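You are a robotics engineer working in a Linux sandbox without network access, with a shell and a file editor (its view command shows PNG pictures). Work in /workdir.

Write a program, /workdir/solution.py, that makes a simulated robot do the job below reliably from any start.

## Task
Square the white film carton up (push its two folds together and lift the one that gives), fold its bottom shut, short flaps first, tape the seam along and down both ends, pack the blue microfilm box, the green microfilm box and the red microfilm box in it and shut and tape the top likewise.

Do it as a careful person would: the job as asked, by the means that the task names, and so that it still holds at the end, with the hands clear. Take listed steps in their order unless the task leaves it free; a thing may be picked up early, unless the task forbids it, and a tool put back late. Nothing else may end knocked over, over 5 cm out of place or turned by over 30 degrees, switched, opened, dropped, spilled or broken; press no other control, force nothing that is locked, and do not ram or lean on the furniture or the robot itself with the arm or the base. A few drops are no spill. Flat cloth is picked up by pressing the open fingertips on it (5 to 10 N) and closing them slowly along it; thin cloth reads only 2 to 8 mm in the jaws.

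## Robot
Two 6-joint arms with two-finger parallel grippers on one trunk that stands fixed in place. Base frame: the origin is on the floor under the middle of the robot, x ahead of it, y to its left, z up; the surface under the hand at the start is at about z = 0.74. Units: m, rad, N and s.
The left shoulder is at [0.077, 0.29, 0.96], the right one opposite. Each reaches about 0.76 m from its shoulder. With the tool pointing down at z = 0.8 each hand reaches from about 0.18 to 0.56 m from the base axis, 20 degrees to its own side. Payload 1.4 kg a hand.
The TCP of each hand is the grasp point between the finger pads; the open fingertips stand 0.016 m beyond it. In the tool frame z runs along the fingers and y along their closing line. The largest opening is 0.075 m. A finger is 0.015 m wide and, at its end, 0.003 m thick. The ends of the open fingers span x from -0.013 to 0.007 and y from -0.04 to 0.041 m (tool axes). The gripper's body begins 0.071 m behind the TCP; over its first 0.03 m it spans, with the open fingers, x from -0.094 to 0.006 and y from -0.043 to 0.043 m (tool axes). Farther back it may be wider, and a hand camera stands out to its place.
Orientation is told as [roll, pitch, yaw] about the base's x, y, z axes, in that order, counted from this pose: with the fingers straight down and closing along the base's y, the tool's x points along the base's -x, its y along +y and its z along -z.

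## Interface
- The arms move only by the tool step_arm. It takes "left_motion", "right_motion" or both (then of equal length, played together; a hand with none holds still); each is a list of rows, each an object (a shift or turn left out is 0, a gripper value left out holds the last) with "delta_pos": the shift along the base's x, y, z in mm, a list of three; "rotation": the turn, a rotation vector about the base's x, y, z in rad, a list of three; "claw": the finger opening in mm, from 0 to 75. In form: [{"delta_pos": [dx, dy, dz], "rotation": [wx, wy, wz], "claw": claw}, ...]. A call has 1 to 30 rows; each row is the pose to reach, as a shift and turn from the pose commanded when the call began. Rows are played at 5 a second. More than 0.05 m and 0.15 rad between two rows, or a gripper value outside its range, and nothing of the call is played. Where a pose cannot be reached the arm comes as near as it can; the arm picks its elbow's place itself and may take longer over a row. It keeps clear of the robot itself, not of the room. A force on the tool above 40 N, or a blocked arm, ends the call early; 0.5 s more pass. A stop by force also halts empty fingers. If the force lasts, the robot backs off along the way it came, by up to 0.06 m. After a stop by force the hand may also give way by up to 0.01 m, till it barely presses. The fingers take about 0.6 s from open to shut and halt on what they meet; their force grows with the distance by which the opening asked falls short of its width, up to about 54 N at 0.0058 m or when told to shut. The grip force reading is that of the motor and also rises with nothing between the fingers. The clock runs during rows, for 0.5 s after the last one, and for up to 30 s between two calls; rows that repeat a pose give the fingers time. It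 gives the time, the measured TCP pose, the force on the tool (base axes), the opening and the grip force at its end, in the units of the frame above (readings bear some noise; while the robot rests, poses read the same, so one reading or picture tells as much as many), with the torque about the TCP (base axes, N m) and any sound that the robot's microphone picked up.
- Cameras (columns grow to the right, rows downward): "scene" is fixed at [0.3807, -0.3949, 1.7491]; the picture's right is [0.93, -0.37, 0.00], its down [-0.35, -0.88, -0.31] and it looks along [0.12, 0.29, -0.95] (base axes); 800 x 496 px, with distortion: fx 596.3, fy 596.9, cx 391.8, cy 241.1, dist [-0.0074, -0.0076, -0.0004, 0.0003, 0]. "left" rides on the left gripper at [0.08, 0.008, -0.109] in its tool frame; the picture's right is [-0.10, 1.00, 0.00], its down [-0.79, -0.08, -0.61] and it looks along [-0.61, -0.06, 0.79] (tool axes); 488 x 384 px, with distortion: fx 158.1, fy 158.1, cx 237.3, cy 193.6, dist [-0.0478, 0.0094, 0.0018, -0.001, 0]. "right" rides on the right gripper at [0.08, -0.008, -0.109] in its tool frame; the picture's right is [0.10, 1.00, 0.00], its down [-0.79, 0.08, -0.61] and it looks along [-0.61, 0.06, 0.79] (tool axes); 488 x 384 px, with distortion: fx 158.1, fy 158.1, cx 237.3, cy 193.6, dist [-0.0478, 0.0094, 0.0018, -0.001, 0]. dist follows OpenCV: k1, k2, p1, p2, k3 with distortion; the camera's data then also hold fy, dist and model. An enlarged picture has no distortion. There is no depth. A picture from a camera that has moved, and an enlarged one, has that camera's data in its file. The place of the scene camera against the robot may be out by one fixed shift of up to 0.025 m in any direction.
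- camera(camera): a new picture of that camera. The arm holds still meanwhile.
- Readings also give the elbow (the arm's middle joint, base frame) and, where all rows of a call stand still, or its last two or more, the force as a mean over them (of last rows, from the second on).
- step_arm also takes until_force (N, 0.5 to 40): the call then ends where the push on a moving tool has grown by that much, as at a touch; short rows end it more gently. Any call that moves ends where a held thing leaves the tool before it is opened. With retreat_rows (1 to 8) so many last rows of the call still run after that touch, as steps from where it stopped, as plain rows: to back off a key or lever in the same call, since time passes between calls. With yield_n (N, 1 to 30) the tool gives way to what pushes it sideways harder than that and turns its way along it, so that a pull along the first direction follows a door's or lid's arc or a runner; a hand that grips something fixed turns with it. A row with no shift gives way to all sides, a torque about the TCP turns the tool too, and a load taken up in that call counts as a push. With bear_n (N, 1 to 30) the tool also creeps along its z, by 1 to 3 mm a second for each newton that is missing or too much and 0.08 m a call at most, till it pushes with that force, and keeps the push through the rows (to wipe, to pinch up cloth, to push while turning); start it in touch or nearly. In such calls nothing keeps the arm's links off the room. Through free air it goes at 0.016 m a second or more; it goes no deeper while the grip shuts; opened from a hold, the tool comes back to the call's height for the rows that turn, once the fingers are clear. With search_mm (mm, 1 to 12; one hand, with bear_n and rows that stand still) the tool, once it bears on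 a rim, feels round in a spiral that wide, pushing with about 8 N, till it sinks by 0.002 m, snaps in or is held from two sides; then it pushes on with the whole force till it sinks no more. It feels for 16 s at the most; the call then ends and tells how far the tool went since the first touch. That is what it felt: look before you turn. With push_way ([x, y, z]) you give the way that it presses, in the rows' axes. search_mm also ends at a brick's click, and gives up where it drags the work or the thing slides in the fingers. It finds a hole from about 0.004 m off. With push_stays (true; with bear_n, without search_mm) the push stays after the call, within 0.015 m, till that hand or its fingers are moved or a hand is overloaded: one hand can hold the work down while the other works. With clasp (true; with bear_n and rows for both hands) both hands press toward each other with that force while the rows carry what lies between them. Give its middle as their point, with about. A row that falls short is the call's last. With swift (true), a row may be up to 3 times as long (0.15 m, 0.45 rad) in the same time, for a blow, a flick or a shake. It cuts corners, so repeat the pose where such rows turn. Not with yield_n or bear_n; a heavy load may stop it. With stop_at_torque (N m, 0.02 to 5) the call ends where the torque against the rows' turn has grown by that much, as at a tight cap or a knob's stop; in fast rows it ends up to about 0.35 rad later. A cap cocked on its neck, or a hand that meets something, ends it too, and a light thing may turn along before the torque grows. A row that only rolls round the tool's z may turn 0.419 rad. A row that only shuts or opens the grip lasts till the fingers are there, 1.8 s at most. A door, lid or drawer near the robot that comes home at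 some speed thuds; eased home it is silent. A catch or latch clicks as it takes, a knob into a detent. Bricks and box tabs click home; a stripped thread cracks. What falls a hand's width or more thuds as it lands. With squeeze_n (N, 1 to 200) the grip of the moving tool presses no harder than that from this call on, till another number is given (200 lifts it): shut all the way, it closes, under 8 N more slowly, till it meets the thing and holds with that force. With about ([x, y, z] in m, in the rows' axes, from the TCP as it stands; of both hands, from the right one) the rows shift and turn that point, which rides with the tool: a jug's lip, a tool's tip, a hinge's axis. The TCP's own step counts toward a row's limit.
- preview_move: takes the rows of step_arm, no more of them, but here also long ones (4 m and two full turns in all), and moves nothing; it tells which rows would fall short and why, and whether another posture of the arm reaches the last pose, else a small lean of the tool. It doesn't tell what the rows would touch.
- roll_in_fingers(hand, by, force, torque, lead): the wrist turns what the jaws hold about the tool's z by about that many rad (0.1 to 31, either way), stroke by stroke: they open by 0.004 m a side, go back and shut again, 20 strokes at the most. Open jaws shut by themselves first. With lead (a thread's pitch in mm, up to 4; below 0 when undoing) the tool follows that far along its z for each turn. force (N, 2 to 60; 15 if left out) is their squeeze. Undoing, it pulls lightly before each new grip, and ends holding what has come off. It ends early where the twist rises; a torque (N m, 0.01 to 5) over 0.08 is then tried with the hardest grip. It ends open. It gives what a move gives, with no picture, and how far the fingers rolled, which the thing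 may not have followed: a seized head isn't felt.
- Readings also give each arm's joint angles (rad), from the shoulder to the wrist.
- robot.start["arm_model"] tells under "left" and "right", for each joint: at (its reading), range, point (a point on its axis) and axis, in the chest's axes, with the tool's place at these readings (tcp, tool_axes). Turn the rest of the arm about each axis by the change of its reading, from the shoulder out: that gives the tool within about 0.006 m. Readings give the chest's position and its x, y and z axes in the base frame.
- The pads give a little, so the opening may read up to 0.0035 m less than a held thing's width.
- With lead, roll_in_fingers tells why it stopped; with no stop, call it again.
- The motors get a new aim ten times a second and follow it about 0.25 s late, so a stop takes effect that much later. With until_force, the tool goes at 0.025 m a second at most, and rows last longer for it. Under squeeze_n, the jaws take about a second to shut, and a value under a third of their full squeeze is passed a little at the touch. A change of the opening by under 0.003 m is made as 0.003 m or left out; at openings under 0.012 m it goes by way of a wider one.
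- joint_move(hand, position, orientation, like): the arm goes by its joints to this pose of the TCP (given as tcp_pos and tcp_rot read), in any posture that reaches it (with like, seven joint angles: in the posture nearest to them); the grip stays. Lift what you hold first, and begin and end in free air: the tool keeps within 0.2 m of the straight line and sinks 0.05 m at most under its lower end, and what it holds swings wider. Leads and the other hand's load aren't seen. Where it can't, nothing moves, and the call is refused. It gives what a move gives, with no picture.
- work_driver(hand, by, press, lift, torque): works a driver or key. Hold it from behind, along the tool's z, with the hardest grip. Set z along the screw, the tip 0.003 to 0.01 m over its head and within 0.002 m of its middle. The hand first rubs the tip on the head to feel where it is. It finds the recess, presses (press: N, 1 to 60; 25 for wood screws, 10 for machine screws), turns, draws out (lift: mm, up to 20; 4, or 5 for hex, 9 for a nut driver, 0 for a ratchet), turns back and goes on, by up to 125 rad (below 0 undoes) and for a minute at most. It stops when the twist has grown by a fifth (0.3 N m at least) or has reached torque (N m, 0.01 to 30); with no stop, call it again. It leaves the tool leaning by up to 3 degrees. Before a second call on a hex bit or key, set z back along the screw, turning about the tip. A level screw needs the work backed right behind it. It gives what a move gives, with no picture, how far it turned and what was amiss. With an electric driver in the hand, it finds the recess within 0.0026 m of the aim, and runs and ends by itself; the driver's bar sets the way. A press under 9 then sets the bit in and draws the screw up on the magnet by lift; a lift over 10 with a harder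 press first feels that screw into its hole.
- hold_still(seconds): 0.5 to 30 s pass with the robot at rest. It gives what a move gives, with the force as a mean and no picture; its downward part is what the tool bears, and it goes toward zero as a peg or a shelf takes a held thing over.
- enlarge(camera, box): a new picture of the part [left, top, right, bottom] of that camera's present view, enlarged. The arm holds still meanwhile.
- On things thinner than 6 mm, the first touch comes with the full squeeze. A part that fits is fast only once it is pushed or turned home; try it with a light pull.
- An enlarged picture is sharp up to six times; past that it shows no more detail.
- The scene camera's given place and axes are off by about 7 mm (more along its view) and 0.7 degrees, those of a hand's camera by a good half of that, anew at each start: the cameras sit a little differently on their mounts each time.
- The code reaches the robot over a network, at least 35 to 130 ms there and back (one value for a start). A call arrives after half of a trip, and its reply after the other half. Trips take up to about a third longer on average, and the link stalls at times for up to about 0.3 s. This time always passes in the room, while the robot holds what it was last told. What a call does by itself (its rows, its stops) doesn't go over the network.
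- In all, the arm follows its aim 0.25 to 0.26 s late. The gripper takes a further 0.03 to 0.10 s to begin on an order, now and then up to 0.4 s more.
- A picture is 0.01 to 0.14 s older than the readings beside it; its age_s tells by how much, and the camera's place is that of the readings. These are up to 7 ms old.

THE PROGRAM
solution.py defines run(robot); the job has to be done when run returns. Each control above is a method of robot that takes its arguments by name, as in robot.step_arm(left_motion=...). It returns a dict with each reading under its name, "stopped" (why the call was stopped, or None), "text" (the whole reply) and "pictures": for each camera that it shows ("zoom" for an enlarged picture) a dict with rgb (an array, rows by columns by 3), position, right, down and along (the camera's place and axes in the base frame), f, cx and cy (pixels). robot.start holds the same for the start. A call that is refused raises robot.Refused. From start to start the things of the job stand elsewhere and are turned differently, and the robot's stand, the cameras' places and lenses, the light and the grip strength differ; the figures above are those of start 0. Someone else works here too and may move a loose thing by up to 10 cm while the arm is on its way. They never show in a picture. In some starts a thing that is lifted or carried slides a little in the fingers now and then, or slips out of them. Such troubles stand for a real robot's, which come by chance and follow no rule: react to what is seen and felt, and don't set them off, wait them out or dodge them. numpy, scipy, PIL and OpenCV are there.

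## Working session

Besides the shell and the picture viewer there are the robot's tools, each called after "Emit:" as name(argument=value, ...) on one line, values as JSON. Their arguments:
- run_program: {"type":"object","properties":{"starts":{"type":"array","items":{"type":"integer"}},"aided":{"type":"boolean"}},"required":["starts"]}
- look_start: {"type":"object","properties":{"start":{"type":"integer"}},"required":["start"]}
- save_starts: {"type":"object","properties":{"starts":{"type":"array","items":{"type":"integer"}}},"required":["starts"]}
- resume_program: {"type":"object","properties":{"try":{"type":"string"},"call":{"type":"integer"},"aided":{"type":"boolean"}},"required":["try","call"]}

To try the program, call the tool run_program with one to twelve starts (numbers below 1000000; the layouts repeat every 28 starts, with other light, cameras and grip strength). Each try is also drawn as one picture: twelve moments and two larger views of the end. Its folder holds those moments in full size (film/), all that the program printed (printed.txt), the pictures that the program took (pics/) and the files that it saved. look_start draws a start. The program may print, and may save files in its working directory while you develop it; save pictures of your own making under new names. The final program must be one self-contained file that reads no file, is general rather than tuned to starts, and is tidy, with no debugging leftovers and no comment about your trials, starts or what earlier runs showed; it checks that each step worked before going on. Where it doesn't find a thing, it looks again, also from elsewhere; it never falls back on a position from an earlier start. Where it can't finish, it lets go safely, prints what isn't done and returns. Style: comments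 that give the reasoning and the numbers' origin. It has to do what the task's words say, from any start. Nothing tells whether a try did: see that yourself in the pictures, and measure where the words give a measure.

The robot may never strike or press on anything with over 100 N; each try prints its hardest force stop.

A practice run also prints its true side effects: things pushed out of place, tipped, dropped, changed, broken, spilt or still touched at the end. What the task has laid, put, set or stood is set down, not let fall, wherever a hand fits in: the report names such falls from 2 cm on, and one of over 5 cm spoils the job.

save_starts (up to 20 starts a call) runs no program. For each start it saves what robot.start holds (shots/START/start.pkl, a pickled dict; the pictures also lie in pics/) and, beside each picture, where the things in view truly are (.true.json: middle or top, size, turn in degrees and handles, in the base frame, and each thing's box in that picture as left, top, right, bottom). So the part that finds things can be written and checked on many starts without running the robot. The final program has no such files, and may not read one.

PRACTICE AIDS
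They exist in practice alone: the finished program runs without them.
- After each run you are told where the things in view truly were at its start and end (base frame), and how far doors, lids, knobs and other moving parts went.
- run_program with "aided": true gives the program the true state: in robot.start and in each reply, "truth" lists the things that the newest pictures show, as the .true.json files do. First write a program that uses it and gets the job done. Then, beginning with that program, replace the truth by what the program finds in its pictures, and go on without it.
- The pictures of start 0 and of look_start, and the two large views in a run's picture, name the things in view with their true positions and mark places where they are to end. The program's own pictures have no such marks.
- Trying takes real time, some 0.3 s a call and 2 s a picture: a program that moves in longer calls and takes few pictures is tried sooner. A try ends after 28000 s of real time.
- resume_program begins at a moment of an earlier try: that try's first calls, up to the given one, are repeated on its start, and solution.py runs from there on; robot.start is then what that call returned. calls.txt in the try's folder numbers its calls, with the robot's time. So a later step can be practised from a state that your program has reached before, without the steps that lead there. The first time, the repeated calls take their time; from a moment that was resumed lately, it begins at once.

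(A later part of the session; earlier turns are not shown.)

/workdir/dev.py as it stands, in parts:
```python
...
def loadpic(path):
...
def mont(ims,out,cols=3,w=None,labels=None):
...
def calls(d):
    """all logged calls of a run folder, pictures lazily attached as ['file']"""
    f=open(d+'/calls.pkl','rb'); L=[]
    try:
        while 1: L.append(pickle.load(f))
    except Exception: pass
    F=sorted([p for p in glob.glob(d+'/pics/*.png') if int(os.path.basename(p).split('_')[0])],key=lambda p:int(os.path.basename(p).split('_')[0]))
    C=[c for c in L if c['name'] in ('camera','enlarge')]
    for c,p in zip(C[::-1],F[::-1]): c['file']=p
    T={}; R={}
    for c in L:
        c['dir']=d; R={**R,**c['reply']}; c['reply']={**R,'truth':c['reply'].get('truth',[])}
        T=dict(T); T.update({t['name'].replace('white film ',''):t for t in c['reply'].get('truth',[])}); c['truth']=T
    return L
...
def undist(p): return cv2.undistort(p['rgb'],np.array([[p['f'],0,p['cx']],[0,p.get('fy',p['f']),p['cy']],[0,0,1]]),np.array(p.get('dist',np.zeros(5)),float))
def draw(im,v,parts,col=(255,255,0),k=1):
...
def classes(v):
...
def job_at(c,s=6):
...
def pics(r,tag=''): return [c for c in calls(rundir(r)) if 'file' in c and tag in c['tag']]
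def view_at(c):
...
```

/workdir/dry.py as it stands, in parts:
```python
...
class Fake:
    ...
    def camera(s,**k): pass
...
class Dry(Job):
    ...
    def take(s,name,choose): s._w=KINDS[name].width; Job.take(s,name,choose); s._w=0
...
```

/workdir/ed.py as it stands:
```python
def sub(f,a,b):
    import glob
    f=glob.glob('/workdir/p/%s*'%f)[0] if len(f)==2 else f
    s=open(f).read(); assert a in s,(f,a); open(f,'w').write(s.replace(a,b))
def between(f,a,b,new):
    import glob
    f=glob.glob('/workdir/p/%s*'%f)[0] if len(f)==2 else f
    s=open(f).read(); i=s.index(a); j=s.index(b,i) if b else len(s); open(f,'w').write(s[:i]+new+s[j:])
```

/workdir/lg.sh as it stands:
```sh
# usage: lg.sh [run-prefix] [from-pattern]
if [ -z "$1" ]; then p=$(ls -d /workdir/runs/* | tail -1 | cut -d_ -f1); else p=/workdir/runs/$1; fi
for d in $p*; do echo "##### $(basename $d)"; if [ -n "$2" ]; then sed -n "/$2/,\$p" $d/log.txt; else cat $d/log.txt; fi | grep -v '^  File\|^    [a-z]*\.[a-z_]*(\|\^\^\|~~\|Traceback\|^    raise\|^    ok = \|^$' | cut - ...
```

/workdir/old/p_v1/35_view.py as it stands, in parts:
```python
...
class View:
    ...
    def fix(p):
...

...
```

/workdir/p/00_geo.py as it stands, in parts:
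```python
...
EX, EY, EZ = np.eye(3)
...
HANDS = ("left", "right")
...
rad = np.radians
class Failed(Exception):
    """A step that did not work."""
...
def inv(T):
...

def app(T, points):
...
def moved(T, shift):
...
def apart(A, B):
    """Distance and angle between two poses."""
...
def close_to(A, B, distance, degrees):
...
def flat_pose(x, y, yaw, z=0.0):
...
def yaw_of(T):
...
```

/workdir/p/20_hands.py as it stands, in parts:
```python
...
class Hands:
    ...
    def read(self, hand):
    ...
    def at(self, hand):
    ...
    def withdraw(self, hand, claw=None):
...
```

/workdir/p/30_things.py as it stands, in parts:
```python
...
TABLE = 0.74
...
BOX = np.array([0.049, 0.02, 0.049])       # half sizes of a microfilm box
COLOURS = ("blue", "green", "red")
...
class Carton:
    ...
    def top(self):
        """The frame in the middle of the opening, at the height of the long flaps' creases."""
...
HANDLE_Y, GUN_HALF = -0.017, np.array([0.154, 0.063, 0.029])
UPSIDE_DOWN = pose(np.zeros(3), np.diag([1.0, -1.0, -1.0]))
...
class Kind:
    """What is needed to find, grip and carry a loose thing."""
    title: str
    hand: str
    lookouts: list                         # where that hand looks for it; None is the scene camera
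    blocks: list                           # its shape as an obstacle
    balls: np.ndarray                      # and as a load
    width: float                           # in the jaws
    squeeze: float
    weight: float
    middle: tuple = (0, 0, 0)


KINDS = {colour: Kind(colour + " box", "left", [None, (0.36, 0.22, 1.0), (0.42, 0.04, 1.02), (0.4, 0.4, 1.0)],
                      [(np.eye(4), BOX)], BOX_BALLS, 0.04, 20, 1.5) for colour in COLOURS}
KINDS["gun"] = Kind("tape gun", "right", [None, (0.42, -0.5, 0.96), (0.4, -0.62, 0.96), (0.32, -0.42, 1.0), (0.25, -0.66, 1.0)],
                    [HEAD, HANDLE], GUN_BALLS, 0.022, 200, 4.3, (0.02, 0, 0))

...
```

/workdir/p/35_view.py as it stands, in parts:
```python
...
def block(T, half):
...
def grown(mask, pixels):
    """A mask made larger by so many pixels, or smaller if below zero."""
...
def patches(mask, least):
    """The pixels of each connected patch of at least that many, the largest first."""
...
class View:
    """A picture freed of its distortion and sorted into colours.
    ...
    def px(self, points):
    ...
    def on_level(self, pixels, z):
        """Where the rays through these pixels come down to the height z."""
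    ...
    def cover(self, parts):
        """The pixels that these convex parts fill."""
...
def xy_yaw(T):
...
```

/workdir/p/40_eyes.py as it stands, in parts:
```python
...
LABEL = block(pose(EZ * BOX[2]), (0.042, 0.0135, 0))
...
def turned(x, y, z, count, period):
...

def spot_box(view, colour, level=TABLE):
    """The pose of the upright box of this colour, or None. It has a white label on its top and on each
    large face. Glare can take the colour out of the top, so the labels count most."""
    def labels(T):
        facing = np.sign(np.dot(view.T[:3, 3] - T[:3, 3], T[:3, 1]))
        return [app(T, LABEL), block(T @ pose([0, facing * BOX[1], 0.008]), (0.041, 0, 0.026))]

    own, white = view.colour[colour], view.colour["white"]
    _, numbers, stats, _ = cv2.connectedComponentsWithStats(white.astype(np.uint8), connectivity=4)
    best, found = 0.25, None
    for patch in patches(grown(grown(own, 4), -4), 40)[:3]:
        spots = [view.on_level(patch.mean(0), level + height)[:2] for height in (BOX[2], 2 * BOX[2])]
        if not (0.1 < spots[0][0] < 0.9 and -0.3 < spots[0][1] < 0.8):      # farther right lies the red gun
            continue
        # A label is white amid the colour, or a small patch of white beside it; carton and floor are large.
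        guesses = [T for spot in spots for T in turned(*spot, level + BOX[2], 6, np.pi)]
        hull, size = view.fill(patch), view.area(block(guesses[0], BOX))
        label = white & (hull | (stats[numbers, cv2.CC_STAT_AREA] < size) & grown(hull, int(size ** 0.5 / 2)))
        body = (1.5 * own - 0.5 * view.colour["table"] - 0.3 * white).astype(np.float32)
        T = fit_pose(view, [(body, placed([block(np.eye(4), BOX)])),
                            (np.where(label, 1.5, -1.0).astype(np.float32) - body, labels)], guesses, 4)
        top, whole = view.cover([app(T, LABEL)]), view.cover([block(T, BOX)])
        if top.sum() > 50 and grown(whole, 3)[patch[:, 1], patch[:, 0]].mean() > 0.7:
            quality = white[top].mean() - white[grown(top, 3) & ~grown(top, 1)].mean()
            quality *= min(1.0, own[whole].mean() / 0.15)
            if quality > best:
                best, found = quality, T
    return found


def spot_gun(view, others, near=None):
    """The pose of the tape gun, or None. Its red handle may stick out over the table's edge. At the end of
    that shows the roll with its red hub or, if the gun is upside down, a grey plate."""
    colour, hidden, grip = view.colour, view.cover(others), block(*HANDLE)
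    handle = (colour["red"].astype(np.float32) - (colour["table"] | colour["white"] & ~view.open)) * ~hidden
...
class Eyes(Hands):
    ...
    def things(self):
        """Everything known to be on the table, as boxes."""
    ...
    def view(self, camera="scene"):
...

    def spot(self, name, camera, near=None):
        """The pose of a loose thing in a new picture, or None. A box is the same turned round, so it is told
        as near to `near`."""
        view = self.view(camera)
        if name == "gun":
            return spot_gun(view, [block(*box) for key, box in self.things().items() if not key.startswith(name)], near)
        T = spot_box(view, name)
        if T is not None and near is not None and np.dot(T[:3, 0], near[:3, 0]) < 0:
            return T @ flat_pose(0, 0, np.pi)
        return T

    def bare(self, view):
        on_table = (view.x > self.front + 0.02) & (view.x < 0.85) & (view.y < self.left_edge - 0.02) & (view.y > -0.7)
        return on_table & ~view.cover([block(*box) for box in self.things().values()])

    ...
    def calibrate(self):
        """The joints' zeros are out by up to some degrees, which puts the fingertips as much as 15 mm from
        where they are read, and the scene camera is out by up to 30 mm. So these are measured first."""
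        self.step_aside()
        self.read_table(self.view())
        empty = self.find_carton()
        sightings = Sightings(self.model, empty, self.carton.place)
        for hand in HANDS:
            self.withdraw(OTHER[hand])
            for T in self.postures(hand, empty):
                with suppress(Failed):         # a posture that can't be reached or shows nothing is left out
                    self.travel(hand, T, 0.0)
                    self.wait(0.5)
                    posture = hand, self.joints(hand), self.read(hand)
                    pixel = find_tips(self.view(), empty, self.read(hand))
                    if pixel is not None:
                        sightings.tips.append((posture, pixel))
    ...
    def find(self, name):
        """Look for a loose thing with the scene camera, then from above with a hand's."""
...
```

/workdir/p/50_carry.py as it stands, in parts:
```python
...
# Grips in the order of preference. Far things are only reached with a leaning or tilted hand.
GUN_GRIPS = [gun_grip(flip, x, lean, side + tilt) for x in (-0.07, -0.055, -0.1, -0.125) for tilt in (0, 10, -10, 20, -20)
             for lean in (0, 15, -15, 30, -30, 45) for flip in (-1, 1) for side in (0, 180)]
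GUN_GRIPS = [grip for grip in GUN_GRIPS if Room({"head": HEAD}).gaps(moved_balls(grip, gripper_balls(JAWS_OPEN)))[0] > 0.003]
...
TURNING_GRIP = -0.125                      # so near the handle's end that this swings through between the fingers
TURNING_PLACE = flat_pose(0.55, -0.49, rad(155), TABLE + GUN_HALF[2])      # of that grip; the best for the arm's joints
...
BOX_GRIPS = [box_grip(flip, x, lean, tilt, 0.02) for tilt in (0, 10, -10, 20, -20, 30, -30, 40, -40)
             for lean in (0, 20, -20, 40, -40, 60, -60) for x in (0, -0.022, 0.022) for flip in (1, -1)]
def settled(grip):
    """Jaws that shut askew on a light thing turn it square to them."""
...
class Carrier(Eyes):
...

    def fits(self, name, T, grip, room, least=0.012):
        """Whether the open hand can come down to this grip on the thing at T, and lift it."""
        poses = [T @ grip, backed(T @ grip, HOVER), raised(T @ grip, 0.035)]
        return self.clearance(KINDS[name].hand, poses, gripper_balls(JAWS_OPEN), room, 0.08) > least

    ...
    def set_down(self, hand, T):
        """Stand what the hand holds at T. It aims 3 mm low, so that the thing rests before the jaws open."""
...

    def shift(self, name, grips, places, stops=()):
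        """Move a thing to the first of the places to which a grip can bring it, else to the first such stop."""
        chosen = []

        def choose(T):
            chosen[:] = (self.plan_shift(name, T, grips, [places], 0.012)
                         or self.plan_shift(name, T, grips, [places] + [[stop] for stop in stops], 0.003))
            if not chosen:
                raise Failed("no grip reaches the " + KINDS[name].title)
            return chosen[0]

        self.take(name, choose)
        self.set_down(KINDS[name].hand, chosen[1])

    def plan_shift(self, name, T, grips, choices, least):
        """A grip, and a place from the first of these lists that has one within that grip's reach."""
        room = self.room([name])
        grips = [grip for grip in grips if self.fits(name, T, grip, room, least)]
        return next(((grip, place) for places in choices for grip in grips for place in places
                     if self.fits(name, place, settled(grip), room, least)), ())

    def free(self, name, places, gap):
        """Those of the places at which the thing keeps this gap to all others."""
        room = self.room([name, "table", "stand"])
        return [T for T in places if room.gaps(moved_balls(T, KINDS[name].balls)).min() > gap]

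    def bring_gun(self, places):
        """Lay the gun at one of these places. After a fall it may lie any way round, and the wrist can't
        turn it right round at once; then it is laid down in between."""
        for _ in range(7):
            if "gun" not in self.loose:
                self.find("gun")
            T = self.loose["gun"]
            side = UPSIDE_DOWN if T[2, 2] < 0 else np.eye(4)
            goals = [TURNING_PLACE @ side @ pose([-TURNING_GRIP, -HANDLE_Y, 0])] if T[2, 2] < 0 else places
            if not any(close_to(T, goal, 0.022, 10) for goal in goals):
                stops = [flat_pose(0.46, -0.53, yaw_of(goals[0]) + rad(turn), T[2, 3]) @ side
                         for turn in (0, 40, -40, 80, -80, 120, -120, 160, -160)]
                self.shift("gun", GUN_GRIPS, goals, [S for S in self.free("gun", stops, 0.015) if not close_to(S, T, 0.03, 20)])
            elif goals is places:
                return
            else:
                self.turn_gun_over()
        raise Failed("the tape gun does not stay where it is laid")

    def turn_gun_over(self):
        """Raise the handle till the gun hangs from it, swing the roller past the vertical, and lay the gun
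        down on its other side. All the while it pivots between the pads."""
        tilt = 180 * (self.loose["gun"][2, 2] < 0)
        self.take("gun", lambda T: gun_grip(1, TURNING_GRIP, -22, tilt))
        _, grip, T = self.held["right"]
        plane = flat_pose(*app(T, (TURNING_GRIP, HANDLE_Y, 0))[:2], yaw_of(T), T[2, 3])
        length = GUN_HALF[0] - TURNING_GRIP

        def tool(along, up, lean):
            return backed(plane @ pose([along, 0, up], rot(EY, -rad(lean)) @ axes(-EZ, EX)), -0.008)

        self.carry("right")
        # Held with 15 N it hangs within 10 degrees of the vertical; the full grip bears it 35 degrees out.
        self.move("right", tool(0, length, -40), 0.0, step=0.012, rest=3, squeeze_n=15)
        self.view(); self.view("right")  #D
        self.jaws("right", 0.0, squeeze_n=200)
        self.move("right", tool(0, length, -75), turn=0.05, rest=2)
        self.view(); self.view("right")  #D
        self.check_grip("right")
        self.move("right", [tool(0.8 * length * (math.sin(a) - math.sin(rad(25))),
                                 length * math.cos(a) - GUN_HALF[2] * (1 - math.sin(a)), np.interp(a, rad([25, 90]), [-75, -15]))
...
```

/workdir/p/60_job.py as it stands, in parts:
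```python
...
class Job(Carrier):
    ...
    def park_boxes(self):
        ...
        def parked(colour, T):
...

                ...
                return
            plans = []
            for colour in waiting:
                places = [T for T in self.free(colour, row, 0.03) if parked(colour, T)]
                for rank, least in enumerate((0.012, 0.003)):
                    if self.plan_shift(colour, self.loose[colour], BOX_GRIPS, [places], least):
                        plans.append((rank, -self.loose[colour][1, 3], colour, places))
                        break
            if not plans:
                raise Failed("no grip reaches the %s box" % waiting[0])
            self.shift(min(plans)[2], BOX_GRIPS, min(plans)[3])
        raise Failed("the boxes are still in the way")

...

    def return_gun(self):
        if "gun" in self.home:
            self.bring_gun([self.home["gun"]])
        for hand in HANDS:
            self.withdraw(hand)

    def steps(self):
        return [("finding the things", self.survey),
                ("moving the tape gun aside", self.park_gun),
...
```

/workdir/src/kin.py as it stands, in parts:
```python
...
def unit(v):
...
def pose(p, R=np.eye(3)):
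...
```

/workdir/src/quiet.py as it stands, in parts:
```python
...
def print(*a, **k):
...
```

```bash
cd /workdir && python3 - <<'EOF'
from ed import *
sub('50','for tilt in (0, 10, -10, 20, -20)\n','for tilt in (0, 10, -10, 20, -20, 30, -30)\n')
between('50','    def shift(','    def plan_shift(','''    def shift(self, name, grips, choices):
        """Move a thing to a place from the first of these lists that a grip can bring it to."""
        chosen = []

        def choose(T):
            chosen[:] = self.plan_shift(name, T, grips, choices)[1:]
            if not chosen:
                del self.loose[name]       # so that it is looked for afresh
                raise Failed("no grip reaches the " + KINDS[name].title)
            return chosen[0]

        self.take(name, choose)
        self.set_down(KINDS[name].hand, chosen[1])

''')
between('50','    def plan_shift(','    def free(','''    def plan_shift(self, name, T, grips, choices):
        """The least gap that the hand keeps, a grip and a place; nothing if no grip serves."""
        room = self.room([name])
        for least in KINDS[name].gaps:
            fitting = [grip for grip in grips if self.fits(name, T, grip, room, least)]
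            for grip, place in ((grip, place) for places in choices for grip in fitting for place in places):
                if self.fits(name, place, settled(grip), room, least):
                    return least, grip, place
        return ()

''')
sub('50','def fits(self, name, T, grip, room, least=0.012):','def fits(self, name, T, grip, room, least):')
between('50','    def bring_gun(','    def turn_gun_over(','''    def bring_gun(self, *choices):
        """Lay the gun at a place from the first of these lists that can be reached. After a fall it may lie
        any way round, and the wrist can't turn it right round at once; then it is laid down in between."""
        for _ in range(7):
            if "gun" not in self.loose:
                self.find("gun")
            T = self.loose["gun"]
            side = UPSIDE_DOWN if T[2, 2] < 0 else np.eye(4)
            goals = [[TURNING_PLACE @ side @ pose([-TURNING_GRIP, -HANDLE_Y, 0])]] if T[2, 2] < 0 else list(choices)
            if not any(close_to(T, goal, 0.018, 8) for places in goals for goal in places):
                stops = [flat_pose(0.46, -0.53, yaw_of(goals[0][0]) + rad(turn), T[2, 3]) @ side
                         for turn in (0, 40, -40, 80, -80, 120, -120, 160, -160)]
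                self.shift("gun", GUN_GRIPS, goals + [[S] for S in self.free("gun", stops, 0.015)
                                                      if not close_to(S, T, 0.03, 20)])
            elif T[2, 2] > 0:
                return
            else:
                self.turn_gun_over()
        raise Failed("the tape gun does not stay where it is laid")

''')
sub('30','''    squeeze: float
    weight: float
''','''    gaps: tuple                            # between the open hand and other things: wanted, and the least
    squeeze: float
    weight: float
''')
sub('30','BOX_BALLS, 0.04, 20, 1.5)','BOX_BALLS, 0.04, (0.012, 0.003), 20, 1.5)')
sub('30','GUN_BALLS, 0.022, 200, 4.3','GUN_BALLS, 0.022, (0.003,), 200, 4.3')
between('60','            plans = []\n','        raise Failed("the boxes are still in the way")','''            plans = []
            for colour in waiting:
                places = [T for T in self.free(colour, row, 0.03) if parked(colour, T)]
                if plan := self.plan_shift(colour, self.loose[colour], BOX_GRIPS, [places]):
                    plans.append((plan[0], self.loose[colour][1, 3], colour, places))
            if not plans:
                del self.loose[waiting[0]]
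                raise Failed("no grip reaches the %s box" % waiting[0])
            _, _, colour, places = max(plans)      # the one with the most room round it, and of those the leftmost
            self.shift(colour, BOX_GRIPS, [places])
''')
between('60','    def return_gun(','        for hand in HANDS:\n            self.withdraw(hand)','''    def return_gun(self):
        """A tilted hand can take the gun from farther than it can lay it flat; then it comes as near as it can."""
        if "gun" in self.home:
            home = self.home["gun"]
            nearer = unit((self.arm["right"].point[0] - home[:3, 3]) * [1, 1, 0])
            self.bring_gun(*[[moved(home, nearer * shift) @ flat_pose(0, 0, rad(side * turn)) for side in (-1, 1)]
                             for shift, turn in ((0, 0), (0.01, 8), (0.015, 15), (0.03, 20))])
''')
EOF
grep -n "close_to" p/*.py; (Q=1 OMP_NUM_THREADS=1 python3 dry.py 10,11 > v/dry1.txt 2>&1; cat v/dry1.txt)
```

```text
p/00_geo.py:87:def close_to(A, B, distance, degrees):
p/40_eyes.py:70:            guesses = [T for T in [near] + guesses if close_to(T, near, 0.2, 45) and T[2, 2] * side[2, 2] > 0]
p/50_carry.py:138:            if not any(close_to(T, goal, 0.018, 8) for places in goals for goal in places):
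p/50_carry.py:142:                                                      if not close_to(S, T, 0.03, 20)])
10 3 squaring the carton t=154 cpu=1.4 (7, 4) (14, 4) arms 39 {'r:gun': 5} 
10 4 standing it bottom up t=184 cpu=0.8 (14, 4) (14, 4) arms 142 {'l:carton': 11} 
10 5 folding the bottom shu t=312 cpu=2.5 (12, 5) (14, 4) arms 45 {'l:carton': -9, 'r:carton': -17} 
10 7 laying the carton on i t=507 cpu=0.9 (9, 5) (9, 5) arms 220 {'r:carton': -22, 'l:green': 9} 
10 9 packing the boxes t=627 cpu=1.8 (10, 4) (99, None) arms 325 {'l:carton': -1} 
10 10 folding the top shut t=779 cpu=2.6 (7, 4) (14, 4) arms 45 {'l:carton': -5, 'r:carton': -17} 
11 4 standing it bottom up t=178 cpu=0.7 (14, 4) (21, 4) arms 154 {'l:carton': 10} 
11 5 folding the bottom shu t=304 cpu=2.4 (12, 5) (14, 4) arms 45 {'l:carton': -9, 'r:carton': -17} 
11 7 laying the carton on i t=498 cpu=1.0 (9, 5) (9, 5) arms 219 {'r:carton': -22} 
11 9 packing the boxes t=618 cpu=2.0 (6, 4) (99, None) arms 318 {'l:carton': -1} 
11 10 folding the top shut t=769 cpu=2.8 (6, 4) (14, 4) arms 45 {'l:carton': -5, 'r:carton': -17} 
```

```bash
cd /workdir && sh lg.sh 095_start118 "== 2" | head -50; cat > t14.py <<'EOF'
exec(open('dev.py').read())
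P=[c for c in pics('095_start118','boxes aside') if 'left' in c['file']]
print(len(P),[round(c['t']) for c in P])
ims=[]
for c in (P[4],P[8],P[-2],P[-1]):
    p=loadpic(c['file'])
    try:
        b,p,v=view_at(c); im=undist(p); draw(im,v,[block(*x) for k,x in b.things().items() if k[:3] in('red','blu','gre')]); ims+=[im,classes(v)]
    except Failed as e: ims+=[undist(p),undist(p)]; print(e)
mont(ims,'a.jpg',4,400)
EOF
python3 t14.py; cat p/35_view.py | sed -n 1,110p
```

```text
##### 095_start118
== 2 moving the boxes aside t=162 cpu=20
    take green [0.551 0.162 1.578] [0.548 0.166 1.597]
    width 0.0393
    set green [0.333 0.35  1.571] [0.331 0.351 1.584]
    take blue [0.376 0.156 1.141] [0.376 0.157 1.137]
    width 0.0395
    set blue [0.418 0.35  1.571] [0.419 0.352 1.581]
    take red [0.67  0.067 0.371] False
    take red [ 0.668  0.066 -2.795] False
    take red [ 0.671  0.066 -2.805] False
    take red [0.671 0.067 0.344] False
    take red [0.67  0.067 0.371] False
    take red [ 0.668  0.066 -2.795] False
    TROUBLE moving the boxes aside the red box could not be gripped
    carton [ 0.493 -0.121 -0.007] 2.0 False 0.9 0.0
    take red [0.668 0.066 0.344] False
    take red [0.669 0.067 0.354] False
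    take red [0.67  0.067 0.364] False
    take red [0.67  0.066 0.374] False
    take red [0.668 0.066 0.344] False
    take red [0.67  0.066 0.371] False
    TROUBLE moving the boxes aside the red box could not be gripped
    carton [ 0.493 -0.121 -0.007] 2.0 False 0.9 0.0
    take red [0.667 0.065 0.344] [0.666 0.077 0.454]
    width 0.0395
    TROUBLE moving the boxes aside the table is not in view
    carton [ 0.493 -0.121 -0.007] 2.0 False 0.9 0.0
    C [0.49, -0.115, 0.742] yaw -90.0 tilt 0 | b [0.414, 0.354, 0.789] 90 | g [0.33, 0.354, 0.789] 91 | r [0.52, 0.407, 0.789] 90 | G [0.362, -0.67, 0.769] 30
== 3 squaring the carton t=388 cpu=36
    carton [ 0.493 -0.121 -0.007] 2.0 False 0.9 0.0
    check 0.004 0.0 129
    carton [ 0.45  -0.161 -0.02 ] 2.0 False 0.69 0.0
    check 0.0 0.0 0
    levels 0.01269962524325885 0.0032378573805700306
    step()
    view = self.find_carton()
    view = self.view()
    picture = self.robot.camera(camera=camera)["pictures"][camera]
    r = getattr(s.r, name)(**kw); s.note(name, kw, r); return r
    b = s.job.snapshot() if s.job is not None and name in ('camera', 'enlarge') else None
    return pickle.dumps({k: plain(v) for k, v in vars(job).items() if k not in ('robot', 'arm', 'model', 'reply') and not k.startswith('_')} | {'zeros': {h: job.model[h].at - job.arm[h].at for h in HANDS}})
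_pickle.PicklingError: Can't pickle <class '<run_path>.Carton'>: import of module '<run_path>' failed
    TROUBLE squaring the carton Can't pickle <class '<run_path>.Carton'>: import of module '<run_path>' failed
    step()
    view = self.find_carton()
    view = self.view()
    picture = self.robot.camera(camera=camera)["pictures"][camera]
    r = getattr(s.r, name)(**kw); s.note(name, kw, r); return r
    b = s.job.snapshot() if s.job is not None and name in ('camera', 'enlarge') else None
15 [170, 188, 212, 224, 235, 245, 256, 272, 284, 294, 305, 316, 326, 343, 351]
the table is not in view


# ---------------------------------------------------------------- pictures

CORNERS = np.array([(x, y, z) for x in (-1, 1) for y in (-1, 1) for z in (-1, 1)], float)


def block(T, half):
    return app(T, CORNERS * half)


def drum(middle, radius, half):
    return np.array([middle + radius * rot(EZ, a)[:, 0] + z * EZ
                     for a in np.arange(20) * np.pi / 10 for z in (-half, half)])


def placed(parts):
    return lambda T: [app(T, part) for part in parts]


def grown(mask, pixels):
    """A mask made larger by so many pixels, or smaller if below zero."""
    disc = cv2.getStructuringElement(cv2.MORPH_ELLIPSE, (2 * abs(pixels) + 1,) * 2)
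    return (cv2.dilate if pixels > 0 else cv2.erode)(mask.astype(np.uint8), disc) > 0


def patches(mask, least):
    """The pixels of each connected patch of at least that many, the largest first."""
    _, labels, stats, _ = cv2.connectedComponentsWithStats(mask.astype(np.uint8))
    area = stats[1:, cv2.CC_STAT_AREA]
    return [np.argwhere(labels == i + 1)[:, ::-1] for i in np.argsort(-area) if area[i] >= least]


class View:
    """A picture freed of its distortion and sorted into colours.

    Colours are told by two log ratios, blue to red and green to both, which shade does not change. They
    are counted from the table's, which takes out the camera's cast. On that scale card and labels lie at
    (-0.45, 0), the boxes at (0.6, 0), (-0.2, 0.5) and (-1.6, -0.5), and tape at (-1.65, 0.1); the limits
    below lie about halfway between."""

    def __init__(self, picture, fix, bare):
        """bare(view) gives pixels that should mostly show the bare table."""
        self.K = np.array([[picture["f"], 0, picture["cx"]], [0, picture.get("fy", picture["f"]), picture["cy"]],
                           [0, 0, 1]])
        self.T = fix @ pose(picture["position"], axes(picture["along"], picture["right"]))
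        rgb = cv2.undistort(picture["rgb"], self.K, np.array(picture.get("dist", np.zeros(5)), float))
        rgb = cv2.GaussianBlur(rgb.astype(np.float32), (0, 0), 0.7)
        self.light = rgb.max(2)
        self.edges = cv2.Canny(rgb[..., 0].astype(np.uint8), 30, 60, L2gradient=True) > 0
        self.shape = self.light.shape
        self.x, self.y, _ = self.on_level(np.dstack(np.indices(self.shape)[::-1]), TABLE).transpose(2, 0, 1)
        red, green, blue = np.log(rgb + 6).transpose(2, 0, 1)
        values = np.dstack([blue - red, green - (red + blue) / 2, self.light])
        sample = values[bare(self) & (self.light > 50)]
        if len(sample) < 300:
            raise Failed("the table is not in view")
        sample = sample[np.abs(sample[:, 0] - np.percentile(sample[:, 0], 75)) < 0.2]      # the bluer part
        u, v, light = (values - np.median(sample, 0) * [1, 1, 0]).transpose(2, 0, 1)
        light /= np.median(sample[:, 2])
        lit, plain = light > 0.22, np.abs(v) < 0.14
        self.blueness = u
        self.colour = {"table": lit & plain & (u > -0.23) & (u < 0.3),
                       "white": (light > 0.42) & plain & (u < -0.23) & (u > -0.9),
                       "blue": lit & plain & (u > 0.36),
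                       "green": lit & (v > 0.24) & (u > -0.8),
                       "red": lit & (v < -0.22) & (u < -0.7),
                       "orange": lit & (v > -0.2) & (u < -1.0)}
        # The floor is as pale as card and the furniture as brown as tape, so only the table's outline counts.
        near = (self.x > 0.1) & (self.x < 1.2) & (np.abs(self.y) < 1.1)
        found = patches(grown(self.colour["table"] & near, -2), 100)
        if not found:
            raise Failed("the table is not in view")
        self.outline = cv2.convexHull(np.vstack([p for p in found if len(p) > len(found[0]) / 30]))[:, 0]
        self.open = self.fill(self.outline)

    def fill(self, pixels):
        return cv2.fillConvexPoly(np.zeros(self.shape, np.uint8), cv2.convexHull(pixels), 1) > 0

    def px(self, points):
        c = (np.asarray(points, float) - self.T[:3, 3]) @ self.T[:3, :3]
        return c[..., :2] / np.maximum(c[..., 2:], 0.01) * self.K[[0, 1], [0, 1]] + self.K[:2, 2]

    def on_level(self, pixels, z):
        """Where the rays through these pixels come down to the height z."""
        flat = (np.asarray(pixels, float) - self.K[:2, 2]) / self.K[[0, 1], [0, 1]]
        rays = flat @ self.T[:3, :2].T + self.T[:3, 2]
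        return self.T[:3, 3] + rays * (z - self.T[2, 3]) / np.minimum(rays[..., 2:], -1e-3)

    def cover(self, parts):
        """The pixels that these convex parts fill."""
        mask = np.zeros(self.shape, np.uint8)
        for part in parts:
            corners = np.rint(16 * np.clip(self.px(part), -2000, 2000)).astype(np.int32)
            cv2.fillConvexPoly(mask, cv2.convexHull(corners), 1, shift=4)
        return mask.view(bool)

    def cover_balls(self, balls, extra):
        mask = np.zeros(self.shape, np.uint8)
        depth = (balls[:, :3] - self.T[:3, 3]) @ self.T[:3, 2]
        for (u, v), radius, d in zip(self.px(balls[:, :3]), balls[:, 3], depth):
            if d > 0.05:
                cv2.circle(mask, (int(u), int(v)), int((radius + extra) * self.K[0, 0] / d), 1, -1)
        return mask.view(bool)

    def votes(self, wanted, hidden=False, doubtful=False):
        """+1 where a pixel speaks for a thing of the wanted colours, -1 where the table shows, else 0."""
        plus = np.any([self.colour[name] for name in wanted], axis=0) & self.open & np.logical_not(doubtful)
        return (plus.astype(np.float32) - self.colour["table"]) * np.logical_not(hidden)
```

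View /workdir/v/a.jpg

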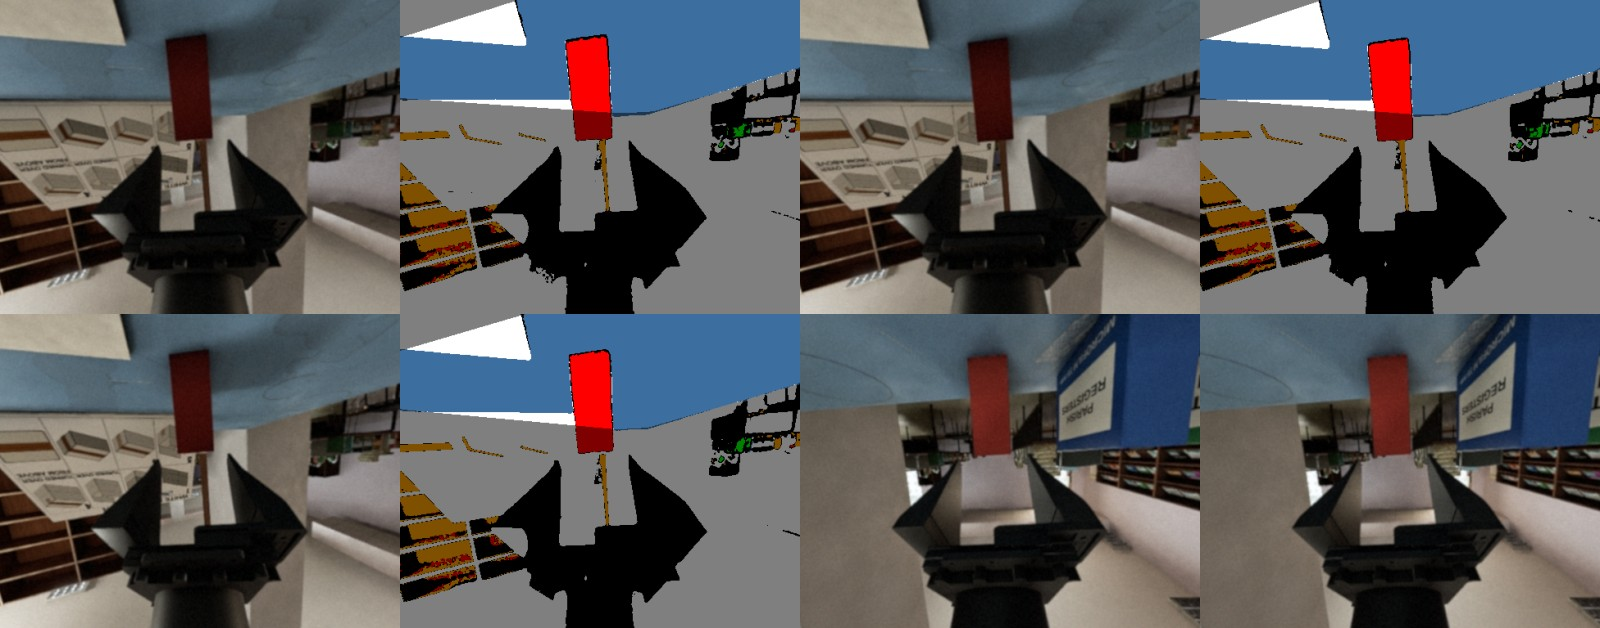

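```bash
cd /workdir && sed -n 110,205p p/35_view.py; cat >> t14.py <<'EOF'
c=P[-1]; b=job_at(c); p=loadpic(c['file']); print(b.left_edge,b.front)
v=View(p,b.at('left')@b.fix['left']@inv(b.read('left')),lambda v:(v.x>0.3)&(v.x<0.85)&(v.y<0.5)&(v.y>-0.7))
print(((v.x > b.front + 0.02) & (v.x < 0.85) & (v.y < b.left_edge - 0.02) & (v.y > -0.7)).sum(), b.bare(v).sum(), {k:v.cover([block(*x)]).mean().round(2) for k,x in b.things().items()})
EOF
python3 t14.py
```

```text
    def total(self, votes, parts):
        corners = [np.clip(self.px(part), -2000, 2000) for part in parts]
        every = np.vstack(corners)
        low = np.maximum(every.min(0), 0).astype(int)
        high = np.maximum(every.max(0) + 2, 0).astype(int)
        votes = votes[low[1]:high[1], low[0]:high[0]]
        if not votes.size:
            return 0.0
        mask = np.zeros(votes.shape, np.uint8)
        for c in corners:
            cv2.fillConvexPoly(mask, cv2.convexHull(np.rint(16 * (c - low)).astype(np.int32)), 1, shift=4)
        return cv2.mean(votes, mask)[0] * cv2.countNonZero(mask)

    def share(self, votes, part, unseen=0.0):
        """The mean vote over a part; as much of it as lies outside the picture counts as `unseen`."""
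        inside = self.cover([part])
        seen = min(inside.sum() / self.area(part), 1.0)
        return seen * votes[inside].sum() / max(inside.sum(), 1) + (1 - seen) * unseen

    def area(self, part):
        return cv2.contourArea(cv2.convexHull(self.px(part).astype(np.float32))) + 1

    def match(self, votes, parts):
        """Shares of the parts' outline where the picture bears it out, and where it speaks against it."""
        inside = self.cover(parts)
        width = max(2, int(math.sqrt(inside.sum()) / 30))
        rim, ring = grown(inside, -width) & ~grown(inside, -2 * width), grown(inside, 2 * width) & ~grown(inside, width)
        if rim.sum() < 20 or ring.sum() < 20:
            return 0.0, 1.0
        return (min((votes[rim] > 0).mean(), (votes[ring] < 0).mean()),
                (votes[rim] < 0).mean() + (votes[ring] > 0).mean())


def climb(score, start, steps, rounds=5):
    """The best score near start and where it is, in steps that are halved from round to round. Each step
    from start costs a few pixels' worth, so that what the picture can't tell stays as it was."""
    start, steps = np.array(start, float), np.array(steps, float)
    best, value = start, score(start)
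    moves = [s * e for e in np.diag(steps) for s in (-1, 1)]
    moves += [a + b for a in moves[:2] for b in moves[2:4]]
    for halving in range(rounds):
        better = True
        while better:
            better = False
            for move in moves:
                trial = best + move / 2 ** halving
                result = score(trial) - 3 * np.linalg.norm((trial - start) / steps)
                if result > value:
                    best, value, better = trial, result, True
    return value, best


def xy_yaw(T):
    return np.array([T[0, 3], T[1, 3], yaw_of(T)])


def fit_pose(view, terms, guesses, rounds=5):
    """The pose on a level, starting from each of the guesses, at which the parts of all terms (pairs of
    votes and a function giving the parts for a pose) gather the most votes."""
    z = guesses[0][2, 3]

    def score(p):
        T = flat_pose(*p, z)
        return sum(view.total(votes, parts(T)) for votes, parts in terms)

    rough = max((climb(score, xy_yaw(T), (0.016, 0.016, 0.16), 2) for T in guesses), key=lambda r: r[0])[1]
    return flat_pose(*climb(score, rough, (0.008, 0.008, 0.08), rounds)[1], z)


def find_tips(view, empty, T):
    """The pixel at which the shut fingertips of a tool, read to be at T, truly show; None if unsure.
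    Fingers are what is no longer blue over the table, or far darker than any shadow over card."""
    wedge = app(T, [(x, s * half, z) for z, slant, half in ((0.016, -0.0035, 0.002), (0, -0.019, 0.004))
                    for x in (slant, 0.007) for s in (-1, 1)])
    tip = view.px(app(T, TIP))
    along = unit(tip - view.px(T[:3, 3]))
    mm = view.K[0, 0] / np.linalg.norm(app(T, TIP) - view.T[:3, 3]) / 1000

    def end(pixels):
        reach = pixels @ along
        middle = pixels[reach > reach.max() - 5 * mm].mean(0)
        return middle + along * (reach.max() - middle @ along)

    blue, card = grown(empty.colour["table"], -1), empty.colour["white"] & empty.open
    fingers = blue & (view.blueness < empty.blueness - 0.12) | card & (view.light < 0.62 * empty.light)
    # The camera may be out by 25 + 7 mm, and by 0.7 degrees at a metre.
    near = cv2.circle(np.zeros(view.shape, np.uint8), tip.astype(int), int(75 * mm), 1, -1) > 0
    found = patches(grown(grown(fingers & near, 1), -1), 150 * mm * mm)
    if not found:
        return None
    point = end(found[0])
    ahead = cv2.circle(np.zeros(view.shape, np.uint8), point.astype(int), int(8 * mm), 1, -1) > 0
    if (near & (blue | card))[ahead].mean() < 0.9:
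        return None
    return tip + point - end(np.argwhere(view.cover([wedge]))[:, ::-1]) + 0.5 * along
15 [170, 188, 212, 224, 235, 245, 256, 272, 284, 294, 305, 316, 326, 343, 351]
the table is not in view
0.4391659610636252 0.30471179501201384
38717 0 {'gun 0': np.float64(0.02), 'gun 1': np.float64(0.0), 'green 0': np.float64(0.05), 'blue 0': np.float64(0.12), 'leaflet sheet': np.float64(0.0), 'leaflet foot': np.float64(0.0), 'carton wall 0': np.float64(0.0), 'carton flap 0 1': np.float64(0.0), 'carton flap 0 -1': np.float64(0.0), 'carton wall 1': np.float64(0.0), 'carton flap 1 1': np.float64(0.0), 'carton flap 1 -1': np.float64(0.0), 'carton wall 2': np.float64(0.67), 'carton flap 2 1': np.float64(0.0), 'carton flap 2 -1': np.float64(0.0), 'carton wall 3': np.float64(0.53), 'carton flap 3 1': np.float64(0.0), 'carton flap 3 -1': np.float64(0.0)}
```

```bash
cd /workdir && python3 - <<'EOF'
from ed import *
sub('35','''        for part in parts:
            corners = np.rint(16 * np.clip(self.px(part), -2000, 2000)).astype(np.int32)
            cv2.fillConvexPoly(mask, cv2.convexHull(corners), 1, shift=4)
        return mask.view(bool)
''','''        for part in filter(len, map(self.ahead, parts)):
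            corners = np.rint(16 * np.clip(self.px(part), -5000, 5000)).astype(np.int32)
            cv2.fillConvexPoly(mask, cv2.convexHull(corners), 1, shift=4)
        return mask.view(bool)

    def ahead(self, part):
        """The corners of as much of a convex part as lies before the camera."""
        depth = (part - self.T[:3, 3]) @ self.T[:3, 2] - 0.02
        cuts = [part[i] + (part[k] - part[i]) * depth[i] / (depth[i] - depth[k])
                for i in np.flatnonzero(depth > 0) for k in np.flatnonzero(depth <= 0)]
        return np.vstack([part[depth > 0], *cuts])
''')
between('40','        top, whole = view.cover(','    return found\n\n\ndef spot_gun','''        top, whole = view.cover([app(T, LABEL)]), view.cover([block(T, BOX)])
        if grown(whole, 3)[patch[:, 1], patch[:, 0]].mean() < 0.7:
            continue
        if unit(view.T[:3, 3] - app(T, EZ * BOX[2]))[2] < 0.25:      # a low camera only shows the box's end
            quality = own[whole].mean() - 0.5
        elif top.sum() > 50:
            quality = white[top].mean() - white[grown(top, 3) & ~grown(top, 1)].mean()
            quality *= min(1.0, own[whole].mean() / 0.15)
        else:
            continue
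        if quality > best:
            best, found = quality, T
''')
EOF
cat > t15.py <<'EOF'
exec(open('dev.py').read())
for r in ('095_start118','095_start121'):
  for c in [c for c in pics(r,'boxes aside') if 'left' in c['file']]:
    b,p,v=view_at(c); out=[]
    for col in COLOURS:
        if col in b.loose and apart(b.loose[col],b.at('left'))[0]<0.13:
            T=spot_box(v,col); t=c['truth'][col+' microfilm box']
            print(round(c['t']),col,xy_yaw(b.loose[col]),T is not None and xy_yaw(T),t['centre'],round(rad(t['yaw']),2),round(unit(v.T[:3,3]-app(b.loose[col],EZ*BOX[2]))[2],2))
EOF
python3 t15.py
```

```text
170 green [0.551 0.162 1.578] [0.327 0.359 1.547] [0.546, 0.168, 0.789] 1.59 0.44
188 green [0.333 0.35  1.571] False [0.33, 0.354, 0.789] 1.59 0.04
212 blue [0.418 0.35  1.571] False [0.414, 0.354, 0.789] 1.57 0.02
212 green [0.333 0.35  1.571] False [0.33, 0.354, 0.789] 1.59 0.02
164 blue [0.482 0.185 1.694] [0.39  0.349 1.581] [0.477, 0.188, 0.789] 1.71 0.88
179 blue [0.379 0.35  1.571] False [0.373, 0.351, 0.789] 1.57 0.54
189 green [0.598 0.158 1.424] [0.45  0.349 1.564] [0.592, 0.159, 0.789] 1.45 0.46
```

```bash
cd /workdir && python3 - <<'EOF'
import re
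s=open('dev.py').read()
s=s.replace("    for c,p in zip(C[::-1],F[::-1]): c['file']=p\n","    for c,p in (zip(C,F) if L[0]['t']<1 else zip(C[::-1],F[::-1])): c['file']=p\n")
open('dev.py','w').write(s)
EOF
python3 t15.py
```

```text
170 green [0.551 0.162 1.578] [0.548 0.166 1.597] [0.546, 0.168, 0.789] 1.59 0.94
188 green [0.333 0.35  1.571] [0.331 0.351 1.584] [0.33, 0.354, 0.789] 1.59 0.94
196 blue [0.376 0.156 1.141] [0.376 0.157 1.137] [0.371, 0.161, 0.789] 1.12 0.89
212 blue [0.418 0.35  1.571] [0.419 0.352 1.581] [0.414, 0.354, 0.789] 1.57 0.89
212 green [0.333 0.35  1.571] [0.333 0.353 1.551] [0.33, 0.354, 0.789] 1.59 0.78
219 red [0.67  0.067 0.371] [0.671 0.065 0.2  ] [0.665, 0.073, 0.789] 0.35 0.01
230 red [ 0.668  0.066 -2.795] [0.668 0.078 0.464] [0.665, 0.073, 0.789] 0.35 -0.0
240 red [ 0.671  0.066 -2.805] [0.667 0.077 0.454] [0.665, 0.073, 0.789] 0.35 0.01
251 red [0.671 0.067 0.344] [0.668 0.077 0.444] [0.665, 0.073, 0.789] 0.35 0.0
262 red [0.67  0.067 0.371] [0.671 0.066 0.21 ] [0.665, 0.073, 0.789] 0.35 0.0
272 red [ 0.668  0.066 -2.795] [0.671 0.063 0.154] [0.665, 0.073, 0.789] 0.35 -0.0
290 red [0.668 0.066 0.344] [0.669 0.077 0.444] [0.665, 0.073, 0.789] 0.35 0.0
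300 red [0.669 0.067 0.354] [0.668 0.078 0.454] [0.665, 0.073, 0.789] 0.35 -0.0
311 red [0.67  0.067 0.364] [0.668 0.064 0.2  ] [0.665, 0.073, 0.789] 0.35 -0.0
322 red [0.67  0.066 0.374] [0.671 0.065 0.2  ] [0.665, 0.073, 0.789] 0.35 0.01
332 red [0.668 0.066 0.344] [0.668 0.077 0.444] [0.665, 0.073, 0.789] 0.35 0.0
343 red [0.67  0.066 0.371] [0.67  0.065 0.2  ] [0.665, 0.073, 0.789] 0.35 -0.0
360 red [0.667 0.065 0.344] [0.666 0.077 0.454] [0.665, 0.073, 0.789] 0.35 0.01
378 blue [0.418 0.35  1.571] False [0.414, 0.354, 0.789] 1.57 -0.01
378 red [0.523 0.4   1.571] False [0.52, 0.407, 0.789] 1.57 -0.01
164 blue [0.482 0.185 1.694] [0.483 0.187 1.718] [0.477, 0.188, 0.789] 1.71 0.89
179 blue [0.379 0.35  1.571] [0.38  0.35  1.594] [0.373, 0.351, 0.789] 1.57 0.89
189 green [0.598 0.158 1.424] [0.597 0.161 1.441] [0.592, 0.159, 0.789] 1.45 0.86
204 blue [0.379 0.35  1.571] [0.377 0.353 1.584] [0.373, 0.351, 0.789] 1.57 0.82
204 green [0.464 0.35  1.571] [0.458 0.354 1.571] [0.454, 0.351, 0.789] 1.57 0.89
208 red [0.471 0.09  2.991] [ 0.472  0.093 -0.11 ] [0.464, 0.091, 0.789] -0.1 0.84
227 green [0.464 0.35  1.571] [0.46  0.349 1.554] [0.454, 0.351, 0.789] 1.57 0.74
227 red [0.549 0.35  1.571] [0.551 0.35  1.614] [0.543, 0.352, 0.789] -1.57 0.83
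```

```bash
cd /workdir && cat > t14.py <<'EOF'
exec(open('dev.py').read())
c=[c for c in pics('095_start118','boxes aside') if 'left' in c['file']][-1]
b,p,v=view_at(c); im=undist(p); T=b.loose['red']; draw(im,v,[block(T,BOX)])
print(v.colour['red'][v.cover([block(T,BOX)])].mean(), v.T[:3,3])
for patch in patches(grown(grown(v.colour['red'], 4), -4), 40)[:3]: print(len(patch),patch.mean(0),[v.on_level(patch.mean(0), TABLE + height)[:2] for height in (BOX[2], 2 * BOX[2])])
mont([im,classes(v)],'a.jpg',2,400)
EOF
python3 t14.py
```

```text
0.8381729712760948 [0.512 0.214 0.837]
5727 [231.097 111.134] [array([0.519, 0.347]), array([0.512, 0.211])]
```

View /workdir/v/a.jpg

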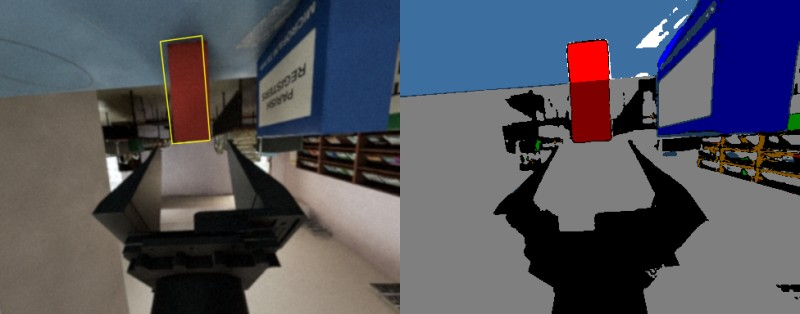

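```bash
cd /workdir && python3 - <<'EOF'
from ed import *
sub('40','''def spot_box(view, colour, level=TABLE):
    """The pose of the upright box of this colour, or None. It has a white label on its top and on each
    large face. Glare can take the colour out of the top, so the labels count most."""
''','''def spot_box(view, colour, near=None):
    """The pose of the upright box of this colour, or None. It has a white label on its top and on each
    large face. Glare can take the colour out of the top, so the labels count most. A box is the same
    turned round, so it is told as near to `near`."""
''')
between('40','        spots = [view.on_level(patch.mean(0), level','        hull, size =','''        spots = [view.on_level(patch.mean(0), TABLE + height)[:2] for height in (BOX[2], 2 * BOX[2])]
        if not (0.1 < spots[0][0] < 0.9 and -0.3 < spots[0][1] < 0.8):      # farther right lies the red gun
            continue
        guesses = [T for spot in spots[:1 if low else 2] for T in turned(*spot, TABLE + BOX[2], 6, np.pi)]
        guesses += [] if near is None else [near]
        # A label is white amid the colour, or a small patch of white beside it; carton and floor are large.
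''')
sub('40','''    best, found = 0.25, None
    for patch in patches(grown(grown(own''','''    best, found = 0.25, None
    low = view.T[2, 3] < TABLE + 2 * BOX[2] + 0.04      # such a camera shows the box's end and hardly its top
    for patch in patches(grown(grown(own''')
sub('40','''        if unit(view.T[:3, 3] - app(T, EZ * BOX[2]))[2] < 0.25:      # a low camera only shows the box's end
''','''        if low:
''')
sub('40','''            best, found = quality, T
    return found
''','''            best, found = quality, T
    if found is not None and near is not None and np.dot(found[:3, 0], near[:3, 0]) < 0:
        return found @ flat_pose(0, 0, np.pi)
    return found
''')
between('40','    def spot(self','    def bare(','''    def spot(self, name, camera, near=None):
        """The pose of a loose thing in a new picture, or None."""
        try:
            view = self.view(camera)
        except Failed:                     # it shows too little of the table to tell the colours by
            return None
        if name == "gun":
            return spot_gun(view, [block(*box) for key, box in self.things().items() if not key.startswith(name)], near)
        return spot_box(view, name, near)

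''')
EOF
sed -i 's/T=spot_box(v,col);/T=spot_box(v,col,b.loose[col]);/' t15.py; python3 t15.py | cut -c1-70; grep -n "spot_box" p/*.py
```

```text
170 green [0.551 0.162 1.578] [0.548 0.166 1.597] [0.546, 0.168, 0.789
188 green [0.333 0.35  1.571] [0.332 0.351 1.571] [0.33, 0.354, 0.789]
196 blue [0.376 0.156 1.141] [0.376 0.158 1.131] [0.371, 0.161, 0.789]
212 blue [0.418 0.35  1.571] [0.419 0.352 1.581] [0.414, 0.354, 0.789]
212 green [0.333 0.35  1.571] [0.334 0.352 1.561] [0.33, 0.354, 0.789]
219 red [0.67  0.067 0.371] [0.667 0.079 0.491] [0.665, 0.073, 0.789] 
230 red [ 0.668  0.066 -2.795] [ 0.668  0.078 -2.678] [0.665, 0.073, 0
240 red [ 0.671  0.066 -2.805] [ 0.667  0.077 -2.688] [0.665, 0.073, 0
251 red [0.671 0.067 0.344] [0.668 0.077 0.444] [0.665, 0.073, 0.789] 
262 red [0.67  0.067 0.371] [0.67  0.066 0.211] [0.665, 0.073, 0.789] 
272 red [ 0.668  0.066 -2.795] [ 0.669  0.077 -2.694] [0.665, 0.073, 0
290 red [0.668 0.066 0.344] [0.669 0.077 0.444] [0.665, 0.073, 0.789] 
300 red [0.669 0.067 0.354] [0.668 0.078 0.454] [0.665, 0.073, 0.789] 
311 red [0.67  0.067 0.364] [0.671 0.065 0.194] [0.665, 0.073, 0.789] 
322 red [0.67  0.066 0.374] [0.666 0.077 0.484] [0.665, 0.073, 0.789] 
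332 red [0.668 0.066 0.344] [0.668 0.077 0.444] [0.665, 0.073, 0.789] 
343 red [0.67  0.066 0.371] [0.67  0.065 0.211] [0.665, 0.073, 0.789] 
360 red [0.667 0.065 0.344] [0.666 0.077 0.454] [0.665, 0.073, 0.789] 
378 blue [0.418 0.35  1.571] False [0.414, 0.354, 0.789] 1.57 -0.01
378 red [0.523 0.4   1.571] False [0.52, 0.407, 0.789] 1.57 -0.01
164 blue [0.482 0.185 1.694] [0.483 0.187 1.724] [0.477, 0.188, 0.789]
179 blue [0.379 0.35  1.571] [0.38  0.35  1.594] [0.373, 0.351, 0.789]
189 green [0.598 0.158 1.424] [0.596 0.16  1.434] [0.592, 0.159, 0.789
204 blue [0.379 0.35  1.571] [0.377 0.353 1.584] [0.373, 0.351, 0.789]
204 green [0.464 0.35  1.571] [0.458 0.354 1.571] [0.454, 0.351, 0.789
208 red [0.471 0.09  2.991] [0.472 0.093 3.032] [0.464, 0.091, 0.789] 
227 green [0.464 0.35  1.571] [0.46  0.349 1.554] [0.454, 0.351, 0.789
227 red [0.549 0.35  1.571] [0.55  0.349 1.601] [0.543, 0.352, 0.789] 
p/40_eyes.py:25:def spot_box(view, colour, near=None):
p/40_eyes.py:151:        return spot_box(view, name, near)
p/60_job.py:34:        seen = {colour: spot_box(view, colour) for colour in COLOURS}
```

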